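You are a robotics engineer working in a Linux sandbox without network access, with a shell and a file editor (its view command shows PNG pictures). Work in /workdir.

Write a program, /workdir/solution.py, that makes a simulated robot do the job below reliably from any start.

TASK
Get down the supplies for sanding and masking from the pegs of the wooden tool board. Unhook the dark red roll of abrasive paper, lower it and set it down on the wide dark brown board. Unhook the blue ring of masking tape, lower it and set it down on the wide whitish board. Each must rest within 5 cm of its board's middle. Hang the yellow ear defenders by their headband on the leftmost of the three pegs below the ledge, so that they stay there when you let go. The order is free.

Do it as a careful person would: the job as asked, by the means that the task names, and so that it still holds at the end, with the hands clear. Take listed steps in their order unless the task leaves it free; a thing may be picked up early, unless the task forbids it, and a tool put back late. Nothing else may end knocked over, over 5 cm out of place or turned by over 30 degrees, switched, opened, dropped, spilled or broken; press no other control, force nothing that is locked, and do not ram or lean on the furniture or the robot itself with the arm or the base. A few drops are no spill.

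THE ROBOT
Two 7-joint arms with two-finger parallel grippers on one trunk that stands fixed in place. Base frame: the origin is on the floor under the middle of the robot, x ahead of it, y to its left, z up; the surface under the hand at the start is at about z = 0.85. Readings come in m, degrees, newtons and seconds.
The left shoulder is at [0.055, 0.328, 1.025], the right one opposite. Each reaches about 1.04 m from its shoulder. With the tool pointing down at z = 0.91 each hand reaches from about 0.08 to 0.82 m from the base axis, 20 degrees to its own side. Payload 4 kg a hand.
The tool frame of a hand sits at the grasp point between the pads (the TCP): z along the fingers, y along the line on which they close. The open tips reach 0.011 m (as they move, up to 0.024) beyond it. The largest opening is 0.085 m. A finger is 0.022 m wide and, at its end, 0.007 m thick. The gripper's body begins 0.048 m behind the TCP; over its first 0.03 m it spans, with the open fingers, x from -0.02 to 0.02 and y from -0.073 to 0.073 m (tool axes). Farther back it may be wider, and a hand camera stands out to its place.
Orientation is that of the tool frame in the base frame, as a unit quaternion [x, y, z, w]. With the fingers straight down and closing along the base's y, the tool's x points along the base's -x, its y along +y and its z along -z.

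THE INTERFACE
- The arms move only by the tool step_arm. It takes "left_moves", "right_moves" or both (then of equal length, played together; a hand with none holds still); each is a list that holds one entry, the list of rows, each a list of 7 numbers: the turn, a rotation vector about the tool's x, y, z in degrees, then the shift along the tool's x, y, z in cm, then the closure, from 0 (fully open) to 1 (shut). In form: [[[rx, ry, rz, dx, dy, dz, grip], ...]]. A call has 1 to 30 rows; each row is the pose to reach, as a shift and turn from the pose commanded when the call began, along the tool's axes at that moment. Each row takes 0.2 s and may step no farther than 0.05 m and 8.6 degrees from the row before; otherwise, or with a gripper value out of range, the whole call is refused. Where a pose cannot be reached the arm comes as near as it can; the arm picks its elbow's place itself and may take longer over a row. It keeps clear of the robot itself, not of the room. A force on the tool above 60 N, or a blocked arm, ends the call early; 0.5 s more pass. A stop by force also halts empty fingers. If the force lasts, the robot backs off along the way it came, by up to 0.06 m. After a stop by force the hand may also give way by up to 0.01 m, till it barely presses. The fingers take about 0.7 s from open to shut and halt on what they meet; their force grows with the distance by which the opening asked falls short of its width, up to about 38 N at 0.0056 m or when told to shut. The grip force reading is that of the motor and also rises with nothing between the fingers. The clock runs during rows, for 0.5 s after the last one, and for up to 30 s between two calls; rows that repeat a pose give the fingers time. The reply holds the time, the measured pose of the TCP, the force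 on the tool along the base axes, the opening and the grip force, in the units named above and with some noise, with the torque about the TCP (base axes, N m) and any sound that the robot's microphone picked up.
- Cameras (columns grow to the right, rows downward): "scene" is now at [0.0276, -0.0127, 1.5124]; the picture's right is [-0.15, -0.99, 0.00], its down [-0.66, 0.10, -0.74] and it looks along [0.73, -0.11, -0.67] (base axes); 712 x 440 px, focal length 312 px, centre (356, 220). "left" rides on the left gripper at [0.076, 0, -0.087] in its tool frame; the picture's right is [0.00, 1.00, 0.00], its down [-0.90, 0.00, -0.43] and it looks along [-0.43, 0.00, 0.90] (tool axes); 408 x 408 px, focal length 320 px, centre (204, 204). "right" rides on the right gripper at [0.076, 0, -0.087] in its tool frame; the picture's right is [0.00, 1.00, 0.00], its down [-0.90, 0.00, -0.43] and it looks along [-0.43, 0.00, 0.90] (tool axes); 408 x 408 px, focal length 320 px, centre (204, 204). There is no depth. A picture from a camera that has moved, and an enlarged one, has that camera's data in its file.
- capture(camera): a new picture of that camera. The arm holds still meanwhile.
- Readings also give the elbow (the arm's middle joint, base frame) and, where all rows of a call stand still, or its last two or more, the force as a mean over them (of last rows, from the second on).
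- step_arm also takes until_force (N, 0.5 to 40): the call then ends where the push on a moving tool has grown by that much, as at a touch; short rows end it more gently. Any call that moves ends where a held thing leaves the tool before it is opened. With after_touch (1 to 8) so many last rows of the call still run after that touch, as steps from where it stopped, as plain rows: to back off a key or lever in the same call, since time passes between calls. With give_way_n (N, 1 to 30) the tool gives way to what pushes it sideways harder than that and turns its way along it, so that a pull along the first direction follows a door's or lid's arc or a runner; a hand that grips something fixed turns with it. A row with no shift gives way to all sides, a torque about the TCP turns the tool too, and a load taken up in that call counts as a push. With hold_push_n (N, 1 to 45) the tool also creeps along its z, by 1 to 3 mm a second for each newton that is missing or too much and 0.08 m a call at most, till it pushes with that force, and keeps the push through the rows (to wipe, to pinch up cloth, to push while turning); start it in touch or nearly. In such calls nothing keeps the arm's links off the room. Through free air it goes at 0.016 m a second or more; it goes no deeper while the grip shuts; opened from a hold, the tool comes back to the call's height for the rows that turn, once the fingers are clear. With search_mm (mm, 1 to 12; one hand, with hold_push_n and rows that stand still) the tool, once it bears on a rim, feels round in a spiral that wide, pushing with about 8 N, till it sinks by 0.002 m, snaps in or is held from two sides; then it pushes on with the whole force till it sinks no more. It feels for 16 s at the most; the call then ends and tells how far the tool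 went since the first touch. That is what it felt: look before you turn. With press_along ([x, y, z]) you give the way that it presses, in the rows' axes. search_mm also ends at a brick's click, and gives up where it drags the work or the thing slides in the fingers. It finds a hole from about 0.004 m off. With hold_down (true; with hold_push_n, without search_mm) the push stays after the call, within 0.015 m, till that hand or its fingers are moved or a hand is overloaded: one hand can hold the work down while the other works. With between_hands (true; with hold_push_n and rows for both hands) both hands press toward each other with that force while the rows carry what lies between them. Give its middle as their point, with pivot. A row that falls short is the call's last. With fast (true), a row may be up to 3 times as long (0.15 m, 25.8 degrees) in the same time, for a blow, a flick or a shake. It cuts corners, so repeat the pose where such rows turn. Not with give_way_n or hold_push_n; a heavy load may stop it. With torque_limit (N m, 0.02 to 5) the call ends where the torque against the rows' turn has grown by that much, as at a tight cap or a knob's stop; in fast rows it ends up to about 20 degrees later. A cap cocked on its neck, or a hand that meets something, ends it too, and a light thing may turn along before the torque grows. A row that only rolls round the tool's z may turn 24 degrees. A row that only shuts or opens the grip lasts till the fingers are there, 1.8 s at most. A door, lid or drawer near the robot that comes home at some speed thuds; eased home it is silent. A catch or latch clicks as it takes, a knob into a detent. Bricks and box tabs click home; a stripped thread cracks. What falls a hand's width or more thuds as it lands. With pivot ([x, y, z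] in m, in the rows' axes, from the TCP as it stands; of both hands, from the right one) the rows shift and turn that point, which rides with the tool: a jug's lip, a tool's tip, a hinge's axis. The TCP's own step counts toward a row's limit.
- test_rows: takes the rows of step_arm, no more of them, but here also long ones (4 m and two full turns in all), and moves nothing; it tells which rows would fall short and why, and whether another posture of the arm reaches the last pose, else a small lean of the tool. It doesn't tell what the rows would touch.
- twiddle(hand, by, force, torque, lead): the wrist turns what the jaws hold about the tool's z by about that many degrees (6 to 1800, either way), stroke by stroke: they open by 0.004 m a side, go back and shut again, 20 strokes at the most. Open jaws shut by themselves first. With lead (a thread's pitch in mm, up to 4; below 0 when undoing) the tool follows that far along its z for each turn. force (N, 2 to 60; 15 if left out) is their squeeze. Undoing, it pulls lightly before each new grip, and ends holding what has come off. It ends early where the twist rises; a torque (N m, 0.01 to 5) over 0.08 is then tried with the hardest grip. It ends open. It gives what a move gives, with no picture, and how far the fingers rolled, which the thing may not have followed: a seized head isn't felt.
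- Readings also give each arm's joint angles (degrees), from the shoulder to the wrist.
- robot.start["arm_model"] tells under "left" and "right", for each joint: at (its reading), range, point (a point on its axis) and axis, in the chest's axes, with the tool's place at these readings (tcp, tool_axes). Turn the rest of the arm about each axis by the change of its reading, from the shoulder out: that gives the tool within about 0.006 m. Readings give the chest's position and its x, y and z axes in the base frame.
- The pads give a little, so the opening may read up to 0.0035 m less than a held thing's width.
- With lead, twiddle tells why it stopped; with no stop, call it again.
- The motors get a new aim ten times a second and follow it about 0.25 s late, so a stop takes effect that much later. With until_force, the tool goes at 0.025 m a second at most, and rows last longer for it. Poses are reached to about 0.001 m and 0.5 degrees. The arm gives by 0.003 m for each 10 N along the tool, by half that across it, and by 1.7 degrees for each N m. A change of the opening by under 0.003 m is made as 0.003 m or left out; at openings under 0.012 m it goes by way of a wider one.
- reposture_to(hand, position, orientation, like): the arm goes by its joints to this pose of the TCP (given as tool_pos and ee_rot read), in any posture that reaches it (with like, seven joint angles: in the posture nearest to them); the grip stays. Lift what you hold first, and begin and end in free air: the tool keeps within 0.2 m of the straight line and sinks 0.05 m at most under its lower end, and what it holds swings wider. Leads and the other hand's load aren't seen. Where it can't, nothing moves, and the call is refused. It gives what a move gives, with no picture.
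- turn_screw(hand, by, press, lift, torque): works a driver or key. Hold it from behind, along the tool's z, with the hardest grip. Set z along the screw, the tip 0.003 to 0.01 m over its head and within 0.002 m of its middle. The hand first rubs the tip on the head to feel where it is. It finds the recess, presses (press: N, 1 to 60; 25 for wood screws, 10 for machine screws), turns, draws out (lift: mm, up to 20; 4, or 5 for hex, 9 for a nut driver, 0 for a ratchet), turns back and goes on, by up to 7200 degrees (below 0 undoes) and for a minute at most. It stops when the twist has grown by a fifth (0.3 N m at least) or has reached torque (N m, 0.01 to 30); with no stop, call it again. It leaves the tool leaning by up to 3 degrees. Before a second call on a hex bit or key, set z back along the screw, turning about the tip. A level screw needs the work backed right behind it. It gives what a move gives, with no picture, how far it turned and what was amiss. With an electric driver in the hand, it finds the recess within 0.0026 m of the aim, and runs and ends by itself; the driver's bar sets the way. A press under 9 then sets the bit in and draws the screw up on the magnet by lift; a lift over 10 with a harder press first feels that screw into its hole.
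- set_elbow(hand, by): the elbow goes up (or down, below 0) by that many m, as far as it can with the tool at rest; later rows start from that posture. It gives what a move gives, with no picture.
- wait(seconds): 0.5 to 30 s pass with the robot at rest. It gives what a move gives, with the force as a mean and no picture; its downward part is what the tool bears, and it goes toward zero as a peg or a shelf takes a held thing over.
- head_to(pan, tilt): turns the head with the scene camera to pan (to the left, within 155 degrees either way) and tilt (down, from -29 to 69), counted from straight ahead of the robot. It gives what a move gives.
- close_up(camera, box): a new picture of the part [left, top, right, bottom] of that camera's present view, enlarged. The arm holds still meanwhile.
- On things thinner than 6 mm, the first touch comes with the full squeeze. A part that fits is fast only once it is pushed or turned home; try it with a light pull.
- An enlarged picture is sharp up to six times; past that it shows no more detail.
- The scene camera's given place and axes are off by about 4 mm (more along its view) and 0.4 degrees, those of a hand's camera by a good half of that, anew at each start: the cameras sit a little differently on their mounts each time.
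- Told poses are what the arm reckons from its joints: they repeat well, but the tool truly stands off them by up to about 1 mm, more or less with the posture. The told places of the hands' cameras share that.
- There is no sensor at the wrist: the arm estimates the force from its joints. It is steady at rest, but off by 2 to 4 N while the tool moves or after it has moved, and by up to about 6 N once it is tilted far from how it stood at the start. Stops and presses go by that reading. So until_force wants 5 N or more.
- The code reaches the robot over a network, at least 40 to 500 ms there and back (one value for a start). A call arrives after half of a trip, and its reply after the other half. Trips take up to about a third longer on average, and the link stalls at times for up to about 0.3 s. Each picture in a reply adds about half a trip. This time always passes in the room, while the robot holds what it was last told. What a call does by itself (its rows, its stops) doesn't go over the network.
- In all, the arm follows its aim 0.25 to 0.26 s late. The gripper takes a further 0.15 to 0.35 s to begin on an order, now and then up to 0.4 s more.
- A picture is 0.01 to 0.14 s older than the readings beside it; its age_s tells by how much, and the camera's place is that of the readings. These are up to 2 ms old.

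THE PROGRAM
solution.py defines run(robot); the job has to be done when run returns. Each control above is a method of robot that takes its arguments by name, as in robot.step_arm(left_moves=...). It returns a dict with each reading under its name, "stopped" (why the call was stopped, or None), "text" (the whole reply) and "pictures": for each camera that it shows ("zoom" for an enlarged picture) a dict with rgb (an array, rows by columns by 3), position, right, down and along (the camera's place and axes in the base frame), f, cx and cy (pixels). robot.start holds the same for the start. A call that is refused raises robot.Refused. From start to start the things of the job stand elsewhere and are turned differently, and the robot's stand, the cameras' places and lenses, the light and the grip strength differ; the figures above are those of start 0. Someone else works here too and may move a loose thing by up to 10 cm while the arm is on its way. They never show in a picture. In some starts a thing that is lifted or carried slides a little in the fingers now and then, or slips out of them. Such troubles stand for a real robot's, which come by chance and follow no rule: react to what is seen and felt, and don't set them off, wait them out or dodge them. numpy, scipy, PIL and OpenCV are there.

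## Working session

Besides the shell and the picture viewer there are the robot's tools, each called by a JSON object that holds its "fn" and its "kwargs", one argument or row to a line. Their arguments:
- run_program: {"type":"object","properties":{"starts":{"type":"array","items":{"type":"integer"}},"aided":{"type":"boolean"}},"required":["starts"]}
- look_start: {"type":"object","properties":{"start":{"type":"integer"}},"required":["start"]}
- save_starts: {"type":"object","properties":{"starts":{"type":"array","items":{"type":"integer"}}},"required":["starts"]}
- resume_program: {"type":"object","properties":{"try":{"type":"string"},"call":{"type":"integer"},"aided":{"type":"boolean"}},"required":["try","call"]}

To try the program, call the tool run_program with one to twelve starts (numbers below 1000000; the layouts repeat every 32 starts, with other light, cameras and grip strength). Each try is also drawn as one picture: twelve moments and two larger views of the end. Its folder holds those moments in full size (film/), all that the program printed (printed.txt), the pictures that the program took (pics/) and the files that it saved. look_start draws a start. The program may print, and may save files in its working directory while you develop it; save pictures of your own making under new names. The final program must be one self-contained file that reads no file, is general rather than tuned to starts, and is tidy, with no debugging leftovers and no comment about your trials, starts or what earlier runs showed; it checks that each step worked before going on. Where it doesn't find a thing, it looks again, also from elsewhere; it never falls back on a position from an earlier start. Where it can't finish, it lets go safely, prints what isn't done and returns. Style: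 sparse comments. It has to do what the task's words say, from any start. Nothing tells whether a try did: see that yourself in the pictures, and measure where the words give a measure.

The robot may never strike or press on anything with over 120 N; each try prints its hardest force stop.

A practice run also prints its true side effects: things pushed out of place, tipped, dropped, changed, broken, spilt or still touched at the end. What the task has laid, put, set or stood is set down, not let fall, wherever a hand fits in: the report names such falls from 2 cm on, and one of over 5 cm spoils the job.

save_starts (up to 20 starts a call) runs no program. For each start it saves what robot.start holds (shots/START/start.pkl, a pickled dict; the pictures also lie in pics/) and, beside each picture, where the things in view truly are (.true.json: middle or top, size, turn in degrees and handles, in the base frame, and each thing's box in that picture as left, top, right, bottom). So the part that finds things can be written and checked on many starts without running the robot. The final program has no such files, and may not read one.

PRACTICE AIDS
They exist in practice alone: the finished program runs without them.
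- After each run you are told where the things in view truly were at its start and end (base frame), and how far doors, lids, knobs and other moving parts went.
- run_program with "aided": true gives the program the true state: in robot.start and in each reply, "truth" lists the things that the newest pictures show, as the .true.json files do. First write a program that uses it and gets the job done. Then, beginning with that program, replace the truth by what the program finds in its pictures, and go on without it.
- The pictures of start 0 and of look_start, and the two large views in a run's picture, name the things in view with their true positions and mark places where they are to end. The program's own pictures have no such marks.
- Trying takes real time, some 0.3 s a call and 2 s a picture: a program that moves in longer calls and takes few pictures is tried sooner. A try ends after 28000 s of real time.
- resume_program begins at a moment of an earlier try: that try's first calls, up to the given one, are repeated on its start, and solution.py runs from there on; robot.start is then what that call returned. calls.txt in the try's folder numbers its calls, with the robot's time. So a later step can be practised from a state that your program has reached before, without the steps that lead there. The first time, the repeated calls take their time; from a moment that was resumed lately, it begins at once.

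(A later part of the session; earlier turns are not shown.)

{"fn": "run_program", "kwargs": {
  "starts": [76,77,78,79,80,81,82,83,96,99,100,114]
}}

```text
start 76: the program ran to its end; ended at 208 s after 100 calls; force stops 0; side effects: none; picture: runs/022_start76/film.png
truly, at the start (base frame, m): abrasive roll middle [0.97, 0.0, 1.207], turned -78.0 degrees; walnut board middle [0.417, -0.225, 0.861], turned 19.0 degrees; masking tape middle [0.972, 0.25, 1.194], turned -103.0 degrees; ash board middle [0.519, 0.05, 0.86], turned 168.0 degrees; ear defenders middle [0.443, 0.294, 0.891], turned -99.0 degrees; left peg top [1.01, 0.25, 1.229], turned -90.0 degrees; right dowel middle [0.62, 0.31, 0.898], slid to 0.0 (shut 0.0, open 0.014); ash offcut middle [0.315, 0.54, 0.862], turned -60.0 degrees; oak rail middle [0.57, -0.45, 0.865], turned -97.0 degrees; walnut offcut middle [0.38, 0.57, 0.862], turned -90.0 degrees; left dowel middle [0.62, 0.45, 0.898], slid to 0.0 (shut 0.0, open 0.014); dowelled rail middle [0.62, 0.38, 0.87], turned -90.0 degrees; walnut block middle [0.48, 0.63, 0.867], turned -96.0 degrees; glue brush middle [0.67, -0.43, 0.857], turned -90.0 degrees
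truly, at the end (base frame, m): abrasive roll middle [0.42, -0.223, 0.89], turned 6.0 degrees; walnut board middle [0.417, -0.225, 0.861], turned 19.0 degrees; masking tape middle [0.517, 0.049, 0.882], turned 175.0 degrees; ash board middle [0.519, 0.05, 0.86], turned 168.0 degrees; ear defenders middle [0.988, 0.249, 1.144], turned -89.0 degrees; left peg top [1.01, 0.25, 1.229], turned -90.0 degrees; ash offcut middle [0.315, 0.54, 0.862], turned -60.0 degrees; walnut offcut middle [0.38, 0.57, 0.862], turned -90.0 degrees; walnut block middle [0.48, 0.63, 0.867], turned -96.0 degrees; oak rail middle [0.57, -0.45, 0.865], turned -97.0 degrees
truly, parts that move: right dowel slides from 0 (shut) to 14 (open) mm: 0 at the start, 0 to 0 on the way, 0 at the end; left dowel slides from 0 (shut) to 14 (open) mm: 0 at the start, 0 to 0 on the way, 0 at the end; middle bench drawer slides from 0 (shut) to 360 (open) mm: 0 at the start, 0 to 0 on the way, 0 at the end; left bench drawer slides from 0 (shut) to 360 (open) mm: 0 at the start, 0 to 0 on the way, 0 at the end; drill feed lever turns from 0 (shut) to 100 (open) degrees: -0 at the start, -0 to -0 on the way, -0 at the end; drill chuck turns from 0 (shut) to 360 (open) degrees: 0 at the start, 0 to 0 on the way, 0 at the end
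All done.

start 77: the program ran to its end; ended at 208 s after 100 calls; force stops 0; side effects: none; picture: runs/022_start77/film.png
truly, at the start (base frame, m): abrasive roll middle [0.92, -0.05, 1.207], turned -78.0 degrees; walnut board middle [0.331, -0.304, 0.861], turned 70.0 degrees; masking tape middle [0.922, 0.2, 1.194], turned -103.0 degrees; ash board middle [0.538, 0.062, 0.86], turned -96.0 degrees; ear defenders middle [0.308, 0.21, 0.891], turned -179.0 degrees; left peg top [0.96, 0.2, 1.229], turned -90.0 degrees; left dowel middle [0.57, 0.4, 0.898], slid to 0.0 (shut 0.0, open 0.014); right dowel middle [0.57, 0.26, 0.898], slid to 0.0 (shut 0.0, open 0.014); dowelled rail middle [0.57, 0.33, 0.87], turned -90.0 degrees; ash offcut middle [0.265, 0.49, 0.862], turned -60.0 degrees; walnut offcut middle [0.33, 0.52, 0.862], turned -90.0 degrees; oak rail middle [0.52, -0.5, 0.865], turned -97.0 degrees; walnut block middle [0.43, 0.58, 0.867], turned -96.0 degrees; glue brush middle [0.62, -0.48, 0.857], turned -90.0 degrees; wooden mallet middle [0.7, 0.31, 0.88], turned -87.0 degrees; glue pot middle [0.7, -0.44, 0.873], turned -90.0 degrees
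truly, at the end (base frame, m): abrasive roll middle [0.333, -0.303, 0.89], turned -120.0 degrees; walnut board middle [0.331, -0.304, 0.861], turned 70.0 degrees; masking tape middle [0.538, 0.06, 0.882], turned -83.0 degrees; ash board middle [0.538, 0.062, 0.86], turned -96.0 degrees; ear defenders middle [0.935, 0.2, 1.144], turned -89.0 degrees; left peg top [0.96, 0.2, 1.229], turned -90.0 degrees; ash offcut middle [0.265, 0.49, 0.862], turned -60.0 degrees; walnut offcut middle [0.33, 0.52, 0.862], turned -90.0 degrees; walnut block middle [0.43, 0.58, 0.867], turned -96.0 degrees; oak rail middle [0.52, -0.5, 0.865], turned -97.0 degrees; left dowel middle [0.57, 0.4, 0.898], slid to 0.0 (shut 0.0, open 0.014); dowelled rail middle [0.57, 0.33, 0.87], turned -90.0 degrees
truly, parts that move: left dowel slides from 0 (shut) to 14 (open) mm: 0 at the start, 0 to 0 on the way, 0 at the end; right dowel slides from 0 (shut) to 14 (open) mm: 0 at the start, 0 to 0 on the way, 0 at the end; middle bench drawer slides from 0 (shut) to 360 (open) mm: 0 at the start, 0 to 0 on the way, 0 at the end
All done.

start 78: the program ran to its end; ended at 227 s after 100 calls; force stops 0; side effects: none; picture: runs/022_start78/film.png
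truly, at the start (base frame, m): abrasive roll middle [0.92, -0.05, 1.207], turned -78.0 degrees; walnut board middle [0.372, -0.267, 0.861], turned 94.0 degrees; masking tape middle [0.922, 0.2, 1.194], turned -103.0 degrees; ash board middle [0.545, -0.01, 0.86], turned 89.0 degrees; ear defenders middle [0.377, -0.002, 0.891], turned 166.0 degrees; left peg top [0.96, 0.2, 1.229], turned -90.0 degrees; left dowel middle [0.57, 0.4, 0.898], slid to 0.0 (shut 0.0, open 0.014); right dowel middle [0.57, 0.26, 0.898], slid to 0.0 (shut 0.0, open 0.014); dowelled rail middle [0.57, 0.33, 0.87], turned -90.0 degrees; ash offcut middle [0.265, 0.49, 0.862], turned -60.0 degrees; walnut offcut middle [0.33, 0.52, 0.862], turned -90.0 degrees; oak rail middle [0.52, -0.5, 0.865], turned -97.0 degrees; walnut block middle [0.43, 0.58, 0.867], turned -96.0 degrees; glue brush middle [0.62, -0.48, 0.857], turned -90.0 degrees; wooden mallet middle [0.7, 0.31, 0.88], turned -87.0 degrees; glue pot middle [0.7, -0.44, 0.873], turned -90.0 degrees
truly, at the end (base frame, m): abrasive roll middle [0.378, -0.265, 0.89], turned -98.0 degrees; walnut board middle [0.372, -0.267, 0.861], turned 94.0 degrees; masking tape middle [0.546, -0.009, 0.882], turned -80.0 degrees; ash board middle [0.545, -0.01, 0.86], turned 89.0 degrees; ear defenders middle [0.928, 0.198, 1.145], turned -92.0 degrees; left peg top [0.96, 0.2, 1.229], turned -90.0 degrees; ash offcut middle [0.265, 0.49, 0.862], turned -60.0 degrees; walnut offcut middle [0.33, 0.52, 0.862], turned -90.0 degrees; walnut block middle [0.43, 0.58, 0.867], turned -96.0 degrees; oak rail middle [0.52, -0.5, 0.865], turned -97.0 degrees; left dowel middle [0.57, 0.4, 0.898], slid to 0.0 (shut 0.0, open 0.014); drill guard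 middle [0.602, 0.702, 1.189], turned to 0.0 degrees (shut 0.0, open 100.0); drill stop button middle [0.584, 0.684, 1.325], slid to -0.0 (shut 0.0, open 0.004); dowelled rail middle [0.57, 0.33, 0.87], turned -90.0 degrees
truly, parts that move: left dowel slides from 0 (shut) to 14 (open) mm: 0 at the start, 0 to 0 on the way, 0 at the end; right dowel slides from 0 (shut) to 14 (open) mm: 0 at the start, 0 to 0 on the way, 0 at the end; drill guard turns from 0 (shut) to 100 (open) degrees: 0 at the start, 0 to 0 on the way, 0 at the end; drill stop button slides from 0 (shut) to 4 (open) mm: -0 at the start, -0 to -0 on the way, -0 at the end; drill chuck turns from 0 (shut) to 360 (open) degrees: 0 at the start, 0 to 0 on the way, 0 at the end; drill quill slides from 0 (shut) to 60 (open) mm: -0 at the start, -0 to -0 on the way, -0 at the end; drill feed lever turns from 0 (shut) to 100 (open) degrees: -0 at the start, -0 to -0 on the way, -0 at the end
All done.

start 79: the program ran to its end; ended at 231 s after 124 calls; force stops 0; side effects: none; picture: runs/022_start79/film.png
truly, at the start (base frame, m): abrasive roll middle [0.97, -0.1, 1.207], turned -78.0 degrees; walnut board middle [0.419, -0.266, 0.861], turned 99.0 degrees; masking tape middle [0.972, 0.15, 1.194], turned -103.0 degrees; ash board middle [0.533, -0.042, 0.86], turned -178.0 degrees; ear defenders middle [0.372, 0.241, 0.891], turned 144.0 degrees; left peg top [1.01, 0.15, 1.229], turned -90.0 degrees; ash offcut middle [0.315, 0.44, 0.862], turned -60.0 degrees; walnut offcut middle [0.38, 0.47, 0.862], turned -90.0 degrees; left dowel middle [0.62, 0.35, 0.898], slid to 0.0 (shut 0.0, open 0.014); walnut block middle [0.48, 0.53, 0.867], turned -96.0 degrees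; right dowel middle [0.62, 0.21, 0.898], slid to 0.0 (shut 0.0, open 0.014); dowelled rail middle [0.62, 0.28, 0.87], turned -90.0 degrees; oak rail middle [0.57, -0.55, 0.865], turned -97.0 degrees; drill guard middle [0.652, 0.652, 1.189], turned to 0.0 degrees (shut 0.0, open 100.0); ash block middle [0.5, 0.67, 0.867], turned -82.0 degrees; left bench drawer middle [0.479, 0.365, 0.695], slid to 0.0 (shut 0.0, open 0.36)
truly, at the end (base frame, m): abrasive roll middle [0.423, -0.265, 0.89], turned -92.0 degrees; walnut board middle [0.419, -0.266, 0.861], turned 99.0 degrees; masking tape middle [0.532, -0.045, 0.882], turned -170.0 degrees; ash board middle [0.533, -0.042, 0.86], turned -178.0 degrees; ear defenders middle [0.986, 0.149, 1.144], turned -88.0 degrees; left peg top [1.01, 0.15, 1.229], turned -90.0 degrees; ash offcut middle [0.315, 0.44, 0.862], turned -60.0 degrees; walnut offcut middle [0.38, 0.47, 0.862], turned -90.0 degrees; walnut block middle [0.48, 0.53, 0.867], turned -96.0 degrees; drill guard middle [0.652, 0.652, 1.189], turned to 0.0 degrees (shut 0.0, open 100.0); oak rail middle [0.57, -0.55, 0.865], turned -97.0 degrees; ash block middle [0.5, 0.67, 0.867], turned -82.0 degrees
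truly, parts that move: left dowel slides from 0 (shut) to 14 (open) mm: 0 at the start, 0 to 0 on the way, 0 at the end; right dowel slides from 0 (shut) to 14 (open) mm: 0 at the start, 0 to 0 on the way, 0 at the end; drill guard turns from 0 (shut) to 100 (open) degrees: 0 at the start, 0 to 0 on the way, 0 at the end; left bench drawer slides from 0 (shut) to 360 (open) mm: 0 at the start, 0 to 0 on the way, 0 at the end; drill chuck turns from 0 (shut) to 360 (open) degrees: 0 at the start, 0 to 0 on the way, 0 at the end; drill feed lever turns from 0 (shut) to 100 (open) degrees: -0 at the start, -0 to -0 on the way, -0 at the end; drill quill slides from 0 (shut) to 60 (open) mm: -0 at the start, -0 to -0 on the way, -0 at the end; middle bench drawer slides from 0 (shut) to 360 (open) mm: 0 at the start, 0 to 0 on the way, 0 at the end
All done.

start 80: the program ran to its end; ended at 214 s after 101 calls; force stops 0; side effects: none; picture: runs/022_start80/film.png
truly, at the start (base frame, m): abrasive roll middle [0.92, -0.15, 1.207], turned -78.0 degrees; walnut board middle [0.406, -0.354, 0.861], turned -29.0 degrees; masking tape middle [0.922, 0.1, 1.194], turned -103.0 degrees; ash board middle [0.55, -0.07, 0.86], turned -96.0 degrees; ear defenders middle [0.353, 0.027, 0.891], turned -161.0 degrees; left peg top [0.96, 0.1, 1.229], turned -90.0 degrees; walnut offcut middle [0.33, 0.42, 0.862], turned -90.0 degrees; ash offcut middle [0.265, 0.39, 0.862], turned -60.0 degrees; walnut block middle [0.43, 0.48, 0.867], turned -96.0 degrees; left dowel middle [0.57, 0.3, 0.898], slid to 0.0 (shut 0.0, open 0.014); dowelled rail middle [0.57, 0.23, 0.87], turned -90.0 degrees; right dowel middle [0.57, 0.16, 0.898], slid to 0.0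 (shut 0.0, open 0.014); ash block middle [0.45, 0.62, 0.867], turned -82.0 degrees; oak rail middle [0.52, -0.6, 0.865], turned -97.0 degrees; felt polishing block middle [0.7, -0.22, 0.871], turned -57.0 degrees; oil dish middle [0.72, -0.37, 0.873], turned -90.0 degrees
truly, at the end (base frame, m): abrasive roll middle [0.403, -0.349, 0.89], turned -39.0 degrees; walnut board middle [0.406, -0.354, 0.861], turned -29.0 degrees; masking tape middle [0.553, -0.07, 0.882], turned -88.0 degrees; ash board middle [0.55, -0.07, 0.86], turned -96.0 degrees; ear defenders middle [0.94, 0.099, 1.144], turned -90.0 degrees; left peg top [0.96, 0.1, 1.229], turned -90.0 degrees; ash offcut middle [0.265, 0.39, 0.862], turned -60.0 degrees; walnut offcut middle [0.33, 0.42, 0.862], turned -90.0 degrees; walnut block middle [0.43, 0.48, 0.867], turned -96.0 degrees; ash block middle [0.45, 0.62, 0.867], turned -82.0 degrees; oak rail middle [0.52, -0.6, 0.865], turned -97.0 degrees; left dowel middle [0.57, 0.3, 0.898], slid to 0.0 (shut 0.0, open 0.014)
truly, parts that move: left dowel slides from 0 (shut) to 14 (open) mm: 0 at the start, 0 to 0 on the way, 0 at the end; right dowel slides from 0 (shut) to 14 (open) mm: 0 at the start, 0 to 0 on the way, 0 at the end; middle bench drawer slides from 0 (shut) to 360 (open) mm: 0 at the start, 0 to 0 on the way, 0 at the end
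All done.

start 81: the program ran to its end; ended at 201 s after 100 calls; force stops 0; side effects: none; picture: runs/022_start81/film.png
truly, at the start (base frame, m): abrasive roll middle [0.92, -0.25, 1.207], turned -78.0 degrees; walnut board middle [0.512, -0.445, 0.861], turned 90.0 degrees; masking tape middle [0.922, 0.0, 1.194], turned -103.0 degrees; ash board middle [0.55, -0.17, 0.86], turned -96.0 degrees; ear defenders middle [0.35, -0.07, 0.891], turned 162.0 degrees; left peg top [0.96, 0.0, 1.229], turned -90.0 degrees; walnut offcut middle [0.33, 0.32, 0.862], turned -90.0 degrees; walnut block middle [0.43, 0.38, 0.867], turned -96.0 degrees; ash offcut middle [0.265, 0.29, 0.862], turned -60.0 degrees; ash block middle [0.45, 0.52, 0.867], turned -82.0 degrees; left dowel middle [0.57, 0.2, 0.898], slid to 0.0 (shut 0.0, open 0.014); dowelled rail middle [0.57, 0.13, 0.87], turned -90.0 degrees; right dowel middle [0.57, 0.06, 0.898], slid to 0.0 (shut 0.0, open 0.014); felt polishing block middle [0.7, -0.32, 0.871], turned -57.0 degrees; middle bench drawer middle [0.429, -0.375, 0.695], slid to 0.0 (shut 0.0, open 0.36); sanding block middle [0.68, -0.15, 0.865], turned -73.0 degrees
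truly, at the end (base frame, m): abrasive roll middle [0.515, -0.443, 0.89], turned -99.0 degrees; walnut board middle [0.512, -0.445, 0.861], turned 90.0 degrees; masking tape middle [0.548, -0.171, 0.882], turned -90.0 degrees; ash board middle [0.55, -0.17, 0.86], turned -96.0 degrees; ear defenders middle [0.928, -0.003, 1.146], turned -88.0 degrees; left peg top [0.96, 0.0, 1.229], turned -90.0 degrees; walnut offcut middle [0.33, 0.32, 0.862], turned -90.0 degrees; ash offcut middle [0.265, 0.29, 0.862], turned -60.0 degrees; walnut block middle [0.43, 0.38, 0.867], turned -96.0 degrees; ash block middle [0.45, 0.52, 0.867], turned -82.0 degrees
truly, parts that move: left dowel slides from 0 (shut) to 14 (open) mm: 0 at the start, 0 to 0 on the way, 0 at the end; right dowel slides from 0 (shut) to 14 (open) mm: 0 at the start, 0 to 0 on the way, 0 at the end; middle bench drawer slides from 0 (shut) to 360 (open) mm: 0 at the start, 0 to 0 on the way, 0 at the end; left bench drawer slides from 0 (shut) to 360 (open) mm: 0 at the start, 0 to 0 on the way, 0 at the end
All done.

start 82: the program ran to its end; ended at 261 s after 111 calls; force stops 0; side effects: none; picture: runs/022_start82/film.png
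truly, at the start (base frame, m): abrasive roll middle [0.92, -0.25, 1.207], turned -78.0 degrees; walnut board middle [0.395, -0.416, 0.861], turned 174.0 degrees; masking tape middle [0.922, 0.0, 1.194], turned -103.0 degrees; ash board middle [0.418, -0.232, 0.86], turned 179.0 degrees; ear defenders middle [0.362, -0.005, 0.891], turned 143.0 degrees; left peg top [0.96, 0.0, 1.229], turned -90.0 degrees; walnut offcut middle [0.33, 0.32, 0.862], turned -90.0 degrees; walnut block middle [0.43, 0.38, 0.867], turned -96.0 degrees; ash offcut middle [0.265, 0.29, 0.862], turned -60.0 degrees; ash block middle [0.45, 0.52, 0.867], turned -82.0 degrees; left dowel middle [0.57, 0.2, 0.898], slid to 0.0 (shut 0.0, open 0.014); dowelled rail middle [0.57, 0.13, 0.87], turned -90.0 degrees; right dowel middle [0.57, 0.06, 0.898], slid to 0.0 (shut 0.0, open 0.014); felt polishing block middle [0.7, -0.32, 0.871], turned -57.0 degrees; middle bench drawer middle [0.429, -0.375, 0.695], slid to 0.0 (shut 0.0, open 0.36); sanding block middle [0.68, -0.15, 0.865], turned -73.0 degrees
truly, at the end (base frame, m): abrasive roll middle [0.398, -0.419, 0.89], turned 164.0 degrees; walnut board middle [0.395, -0.416, 0.861], turned 174.0 degrees; masking tape middle [0.419, -0.23, 0.882], turned 5.0 degrees; ash board middle [0.418, -0.232, 0.86], turned 179.0 degrees; ear defenders middle [0.933, 0.001, 1.143], turned -91.0 degrees; left peg top [0.96, 0.0, 1.229], turned -90.0 degrees; walnut offcut middle [0.33, 0.32, 0.862], turned -90.0 degrees; ash offcut middle [0.265, 0.29, 0.862], turned -60.0 degrees; walnut block middle [0.43, 0.38, 0.867], turned -96.0 degrees; ash block middle [0.45, 0.52, 0.867], turned -82.0 degrees
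truly, parts that move: left dowel slides from 0 (shut) to 14 (open) mm: 0 at the start, 0 to 0 on the way, 0 at the end; right dowel slides from 0 (shut) to 14 (open) mm: 0 at the start, 0 to 0 on the way, 0 at the end; middle bench drawer slides from 0 (shut) to 360 (open) mm: 0 at the start, 0 to 0 on the way, 0 at the end; left bench drawer slides from 0 (shut) to 360 (open) mm: 0 at the start, 0 to 0 on the way, 0 at the end
All done.

start 83: the program ran to its end; ended at 228 s after 100 calls; force stops 0; side effects: none; picture: runs/022_start83/film.png
truly, at the start (base frame, m): abrasive roll middle [0.92, -0.05, 1.207], turned -78.0 degrees; walnut board middle [0.386, -0.255, 0.861], turned 23.0 degrees; masking tape middle [0.922, 0.2, 1.194], turned -103.0 degrees; ash board middle [0.55, 0.03, 0.86], turned -96.0 degrees; ear defenders middle [0.323, 0.303, 0.891], turned -36.0 degrees; left peg top [0.96, 0.2, 1.229], turned -90.0 degrees; left dowel middle [0.57, 0.4, 0.898], slid to 0.0 (shut 0.0, open 0.014); right dowel middle [0.57, 0.26, 0.898], slid to 0.0 (shut 0.0, open 0.014); dowelled rail middle [0.57, 0.33, 0.87], turned -90.0 degrees; ash offcut middle [0.265, 0.49, 0.862], turned -60.0 degrees; walnut offcut middle [0.33, 0.52, 0.862], turned -90.0 degrees; oak rail middle [0.52, -0.5, 0.865], turned -97.0 degrees; walnut block middle [0.43, 0.58, 0.867], turned -96.0 degrees; glue brush middle [0.62, -0.48, 0.857], turned -90.0 degrees; wooden mallet middle [0.7, 0.31, 0.88], turned -87.0 degrees; glue pot middle [0.7, -0.44, 0.873], turned -90.0 degrees
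truly, at the end (base frame, m): abrasive roll middle [0.387, -0.255, 0.89], turned -168.0 degrees; walnut board middle [0.386, -0.255, 0.861], turned 23.0 degrees; masking tape middle [0.554, 0.031, 0.882], turned -92.0 degrees; ash board middle [0.55, 0.03, 0.86], turned -96.0 degrees; ear defenders middle [0.936, 0.2, 1.144], turned -97.0 degrees; left peg top [0.96, 0.2, 1.229], turned -90.0 degrees; ash offcut middle [0.265, 0.49, 0.862], turned -60.0 degrees; walnut offcut middle [0.33, 0.52, 0.862], turned -90.0 degrees; walnut block middle [0.43, 0.58, 0.867], turned -96.0 degrees; oak rail middle [0.52, -0.5, 0.865], turned -97.0 degrees; drill guard middle [0.602, 0.702, 1.189], turned to 0.0 degrees (shut 0.0, open 100.0); drill stop button middle [0.584, 0.684, 1.325], slid to -0.0 (shut 0.0, open 0.004); drill start button middle [0.584, 0.716, 1.325], slid to -0.0 (shut 0.0, open 0.004); dowelled rail middle [0.57, 0.33, 0.87], turned -90.0 degrees
truly, parts that move: left dowel slides from 0 (shut) to 14 (open) mm: 0 at the start, 0 to 0 on the way, 0 at the end; right dowel slides from 0 (shut) to 14 (open) mm: 0 at the start, 0 to 0 on the way, 0 at the end; drill guard turns from 0 (shut) to 100 (open) degrees: 0 at the start, 0 to 0 on the way, 0 at the end; drill stop button slides from 0 (shut) to 4 (open) mm: -0 at the start, -0 to -0 on the way, -0 at the end; drill start button slides from 0 (shut) to 4 (open) mm: -0 at the start, -0 to -0 on the way, -0 at the end; drill feed lever turns from 0 (shut) to 100 (open) degrees: -0 at the start, -0 to -0 on the way, -0 at the end; middle bench drawer slides from 0 (shut) to 360 (open) mm: 0 at the start, 0 to 0 on the way, 0 at the end; left bench drawer slides from 0 (shut) to 360 (open) mm: 0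 at the start, 0 to 0 on the way, 0 at the end
All done.

start 96: the program ran to its end; ended at 242 s after 103 calls; force stops 0; side effects: none; picture: runs/022_start96/film.png
truly, at the start (base frame, m): abrasive roll middle [0.92, -0.25, 1.207], turned -78.0 degrees; walnut board middle [0.491, -0.449, 0.861], turned 93.0 degrees; masking tape middle [0.922, 0.0, 1.194], turned -103.0 degrees; ash board middle [0.521, -0.177, 0.86], turned -86.0 degrees; ear defenders middle [0.316, 0.128, 0.891], turned -11.0 degrees; left peg top [0.96, 0.0, 1.229], turned -90.0 degrees; walnut offcut middle [0.33, 0.32, 0.862], turned -90.0 degrees; walnut block middle [0.43, 0.38, 0.867], turned -96.0 degrees; drill guard middle [0.602, 0.502, 1.189], turned to 0.0 degrees (shut 0.0, open 100.0); ash offcut middle [0.265, 0.29, 0.862], turned -60.0 degrees; drill chuck middle [0.65, 0.5, 1.192], turned to 0.0 degrees (shut 0.0, open 360.0); ash block middle [0.45, 0.52, 0.867], turned -82.0 degrees; left dowel middle [0.57, 0.2, 0.898], slid to 0.0 (shut 0.0, open 0.014); dowelled rail middle [0.57, 0.13, 0.87], turned -90.0 degrees; drill feed lever middle [0.674, 0.422, 1.376], turned to -0.0 degrees (shut 0.0, open 100.0); felt polishing block middle [0.7, -0.32, 0.871], turned -57.0 degrees
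truly, at the end (base frame, m): abrasive roll middle [0.494, -0.451, 0.89], turned -98.0 degrees; walnut board middle [0.491, -0.449, 0.861], turned 93.0 degrees; masking tape middle [0.526, -0.176, 0.882], turned -72.0 degrees; ash board middle [0.521, -0.177, 0.86], turned -86.0 degrees; ear defenders middle [0.933, 0.002, 1.143], turned -93.0 degrees; left peg top [0.96, 0.0, 1.229], turned -90.0 degrees; drill guard middle [0.602, 0.502, 1.189], turned to 0.0 degrees (shut 0.0, open 100.0); walnut offcut middle [0.33, 0.32, 0.862], turned -90.0 degrees; ash offcut middle [0.265, 0.29, 0.862], turned -60.0 degrees; walnut block middle [0.43, 0.38, 0.867], turned -96.0 degrees; ash block middle [0.45, 0.52, 0.867], turned -82.0 degrees; drill chuck middle [0.65, 0.5, 1.192], turned to 0.0 degrees (shut 0.0, open 360.0); drill feed lever middle [0.674, 0.422, 1.376], turned to -0.0 degrees (shut 0.0, open 100.0)
truly, parts that move: drill guard turns from 0 (shut) to 100 (open) degrees: 0 at the start, 0 to 0 on the way, 0 at the end; drill chuck turns from 0 (shut) to 360 (open) degrees: 0 at the start, 0 to 0 on the way, 0 at the end; left dowel slides from 0 (shut) to 14 (open) mm: 0 at the start, 0 to 0 on the way, 0 at the end; drill feed lever turns from 0 (shut) to 100 (open) degrees: -0 at the start, -0 to -0 on the way, -0 at the end; middle bench drawer slides from 0 (shut) to 360 (open) mm: 0 at the start, 0 to 0 on the way, 0 at the end; left bench drawer slides from 0 (shut) to 360 (open) mm: 0 at the start, 0 to 0 on the way, 0 at the end
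All done.

start 99: the program ran to its end; ended at 327 s after 148 calls; force stops 0; side effects: none; picture: runs/022_start99/film.png
truly, at the start (base frame, m): abrasive roll middle [0.92, -0.25, 1.207], turned -78.0 degrees; walnut board middle [0.394, -0.369, 0.861], turned 3.0 degrees; masking tape middle [0.922, 0.0, 1.194], turned -103.0 degrees; ash board middle [0.384, -0.16, 0.86], turned 16.0 degrees; ear defenders middle [0.384, 0.121, 0.891], turned -169.0 degrees; left peg top [0.96, 0.0, 1.229], turned -90.0 degrees; walnut offcut middle [0.33, 0.32, 0.862], turned -90.0 degrees; walnut block middle [0.43, 0.38, 0.867], turned -96.0 degrees; drill guard middle [0.602, 0.502, 1.189], turned to 0.0 degrees (shut 0.0, open 100.0); ash offcut middle [0.265, 0.29, 0.862], turned -60.0 degrees; drill chuck middle [0.65, 0.5, 1.192], turned to 0.0 degrees (shut 0.0, open 360.0); ash block middle [0.45, 0.52, 0.867], turned -82.0 degrees; left dowel middle [0.57, 0.2, 0.898], slid to 0.0 (shut 0.0, open 0.014); drill quill middle [0.65, 0.5, 1.284], slid to -0.0 (shut 0.0, open 0.06); dowelled rail middle [0.57, 0.13, 0.87], turned -90.0 degrees; drill feed lever middle [0.674, 0.422, 1.376], turned to -0.0 degrees (shut 0.0, open 100.0)
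truly, at the end (base frame, m): abrasive roll middle [0.92, -0.25, 1.207], turned -78.0 degrees; walnut board middle [0.394, -0.369, 0.861], turned 3.0 degrees; masking tape middle [0.384, -0.162, 0.882], turned -150.0 degrees; ash board middle [0.384, -0.16, 0.86], turned 16.0 degrees; ear defenders middle [0.94, -0.002, 1.144], turned -85.0 degrees; left peg top [0.96, 0.0, 1.229], turned -90.0 degrees; drill guard middle [0.602, 0.502, 1.189], turned to 0.0 degrees (shut 0.0, open 100.0); walnut offcut middle [0.33, 0.32, 0.862], turned -90.0 degrees; ash offcut middle [0.265, 0.29, 0.862], turned -60.0 degrees; walnut block middle [0.43, 0.38, 0.867], turned -96.0 degrees; ash block middle [0.45, 0.52, 0.867], turned -82.0 degrees; drill chuck middle [0.65, 0.5, 1.192], turned to 0.0 degrees (shut 0.0, open 360.0); drill quill middle [0.65, 0.5, 1.284], slid to -0.0 (shut 0.0, open 0.06); drill feed lever middle [0.674, 0.422, 1.376], turned to -0.0 degrees (shut 0.0, open 100.0)
truly, parts that move: drill guard turns from 0 (shut) to 100 (open) degrees: 0 at the start, 0 to 0 on the way, 0 at the end; drill chuck turns from 0 (shut) to 360 (open) degrees: 0 at the start, 0 to 0 on the way, 0 at the end; left dowel slides from 0 (shut) to 14 (open) mm: 0 at the start, 0 to 0 on the way, 0 at the end; drill quill slides from 0 (shut) to 60 (open) mm: -0 at the start, -0 to -0 on the way, -0 at the end; drill feed lever turns from 0 (shut) to 100 (open) degrees: -0 at the start, -0 to -0 on the way, -0 at the end; middle bench drawer slides from 0 (shut) to 360 (open) mm: 0 at the start, 0 to 0 on the way, 0 at the end; left bench drawer slides from 0 (shut) to 360 (open) mm: 0 at the start, 0 to 0 on the way, 0 at the end; right dowel slides from 0 (shut) to 14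 (open) mm: 0 at the start, 0 to 0 on the way, 0 at the end
abrasive roll onto the dark brown board: it is out of reach
abrasive roll onto the dark brown board: it is no longer where it was
abrasive roll onto the dark brown board: it is no longer where it was
abrasive roll onto the dark brown board: it is no longer where it was
abrasive roll onto the dark brown board: it is no longer where it was
abrasive roll onto the dark brown board: it is no longer where it was
abrasive roll onto the dark brown board: it is no longer where it was
Not done: abrasive roll onto the dark brown board

start 100: the program ran to its end; ended at 269 s after 106 calls; force stops 0; side effects: none; picture: runs/022_start100/film.png
truly, at the start (base frame, m): abrasive roll middle [0.92, -0.35, 1.207], turned -78.0 degrees; walnut board middle [0.458, -0.545, 0.861], turned -166.0 degrees; masking tape middle [0.922, -0.1, 1.194], turned -103.0 degrees; ash board middle [0.55, -0.27, 0.86], turned -96.0 degrees; ear defenders middle [0.325, -0.124, 0.891], turned 124.0 degrees; left peg top [0.96, -0.1, 1.229], turned -90.0 degrees; walnut block middle [0.43, 0.28, 0.867], turned -96.0 degrees; ash block middle [0.45, 0.42, 0.867], turned -82.0 degrees; walnut offcut middle [0.33, 0.22, 0.862], turned -90.0 degrees; ash offcut middle [0.265, 0.19, 0.862], turned -60.0 degrees; left dowel middle [0.57, 0.1, 0.898], slid to 0.0 (shut 0.0, open 0.014); sanding block middle [0.68, -0.25, 0.865], turned -73.0 degrees; right dowel middle [0.57, -0.04, 0.898], slid to 0.0 (shut 0.0, open 0.014); felt polishing block middle [0.7, -0.42, 0.871], turned -57.0 degrees; dowelled rail middle [0.57, 0.03, 0.87], turned -90.0 degrees
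truly, at the end (base frame, m): abrasive roll middle [0.458, -0.547, 0.89], turned -177.0 degrees; walnut board middle [0.458, -0.545, 0.861], turned -166.0 degrees; masking tape middle [0.55, -0.268, 0.882], turned -82.0 degrees; ash board middle [0.55, -0.27, 0.86], turned -96.0 degrees; ear defenders middle [0.936, -0.099, 1.143], turned -91.0 degrees; left peg top [0.96, -0.1, 1.229], turned -90.0 degrees; ash block middle [0.45, 0.42, 0.867], turned -82.0 degrees; walnut block middle [0.43, 0.28, 0.867], turned -96.0 degrees; walnut offcut middle [0.33, 0.22, 0.862], turned -90.0 degrees; ash offcut middle [0.265, 0.19, 0.862], turned -60.0 degrees
truly, parts that move: left dowel slides from 0 (shut) to 14 (open) mm: 0 at the start, 0 to 0 on the way, 0 at the end; right dowel slides from 0 (shut) to 14 (open) mm: 0 at the start, 0 to 0 on the way, 0 at the end; middle bench drawer slides from 0 (shut) to 360 (open) mm: 0 at the start, 0 to 0 on the way, 0 at the end; left bench drawer slides from 0 (shut) to 360 (open) mm: 0 at the start, 0 to 0 on the way, 0 at the end
All done.

start 114: the program ran to its end; ended at 253 s after 104 calls; force stops 0; side effects: none; picture: runs/022_start114/film.png
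truly, at the start (base frame, m): abrasive roll middle [0.92, -0.25, 1.207], turned -78.0 degrees; walnut board middle [0.395, -0.416, 0.861], turned 174.0 degrees; masking tape middle [0.922, 0.0, 1.194], turned -103.0 degrees; ash board middle [0.418, -0.232, 0.86], turned 179.0 degrees; ear defenders middle [0.362, -0.005, 0.891], turned 143.0 degrees; left peg top [0.96, 0.0, 1.229], turned -90.0 degrees; walnut offcut middle [0.33, 0.32, 0.862], turned -90.0 degrees; walnut block middle [0.43, 0.38, 0.867], turned -96.0 degrees; ash offcut middle [0.265, 0.29, 0.862], turned -60.0 degrees; ash block middle [0.45, 0.52, 0.867], turned -82.0 degrees; left dowel middle [0.57, 0.2, 0.898], slid to 0.0 (shut 0.0, open 0.014); dowelled rail middle [0.57, 0.13, 0.87], turned -90.0 degrees; right dowel middle [0.57, 0.06, 0.898], slid to 0.0 (shut 0.0, open 0.014); felt polishing block middle [0.7, -0.32, 0.871], turned -57.0 degrees; middle bench drawer middle [0.429, -0.375, 0.695], slid to 0.0 (shut 0.0, open 0.36); sanding block middle [0.68, -0.15, 0.865], turned -73.0 degrees
truly, at the end (base frame, m): abrasive roll middle [0.398, -0.417, 0.89], turned 161.0 degrees; walnut board middle [0.395, -0.416, 0.861], turned 173.0 degrees; masking tape middle [0.42, -0.232, 0.882], turned 7.0 degrees; ash board middle [0.418, -0.232, 0.86], turned 179.0 degrees; ear defenders middle [0.939, 0.0, 1.144], turned -95.0 degrees; left peg top [0.96, 0.0, 1.229], turned -90.0 degrees; walnut offcut middle [0.33, 0.32, 0.862], turned -90.0 degrees; walnut block middle [0.43, 0.38, 0.867], turned -96.0 degrees; ash block middle [0.45, 0.52, 0.867], turned -82.0 degrees
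truly, parts that move: left dowel slides from 0 (shut) to 14 (open) mm: 0 at the start, 0 to 0 on the way, 0 at the end; right dowel slides from 0 (shut) to 14 (open) mm: 0 at the start, 0 to 0 on the way, 0 at the end; middle bench drawer slides from 0 (shut) to 360 (open) mm: 0 at the start, 0 to 0 on the way, 0 at the end; left bench drawer slides from 0 (shut) to 360 (open) mm: 0 at the start, 0 to 0 on the way, 0 at the end
All done.
```

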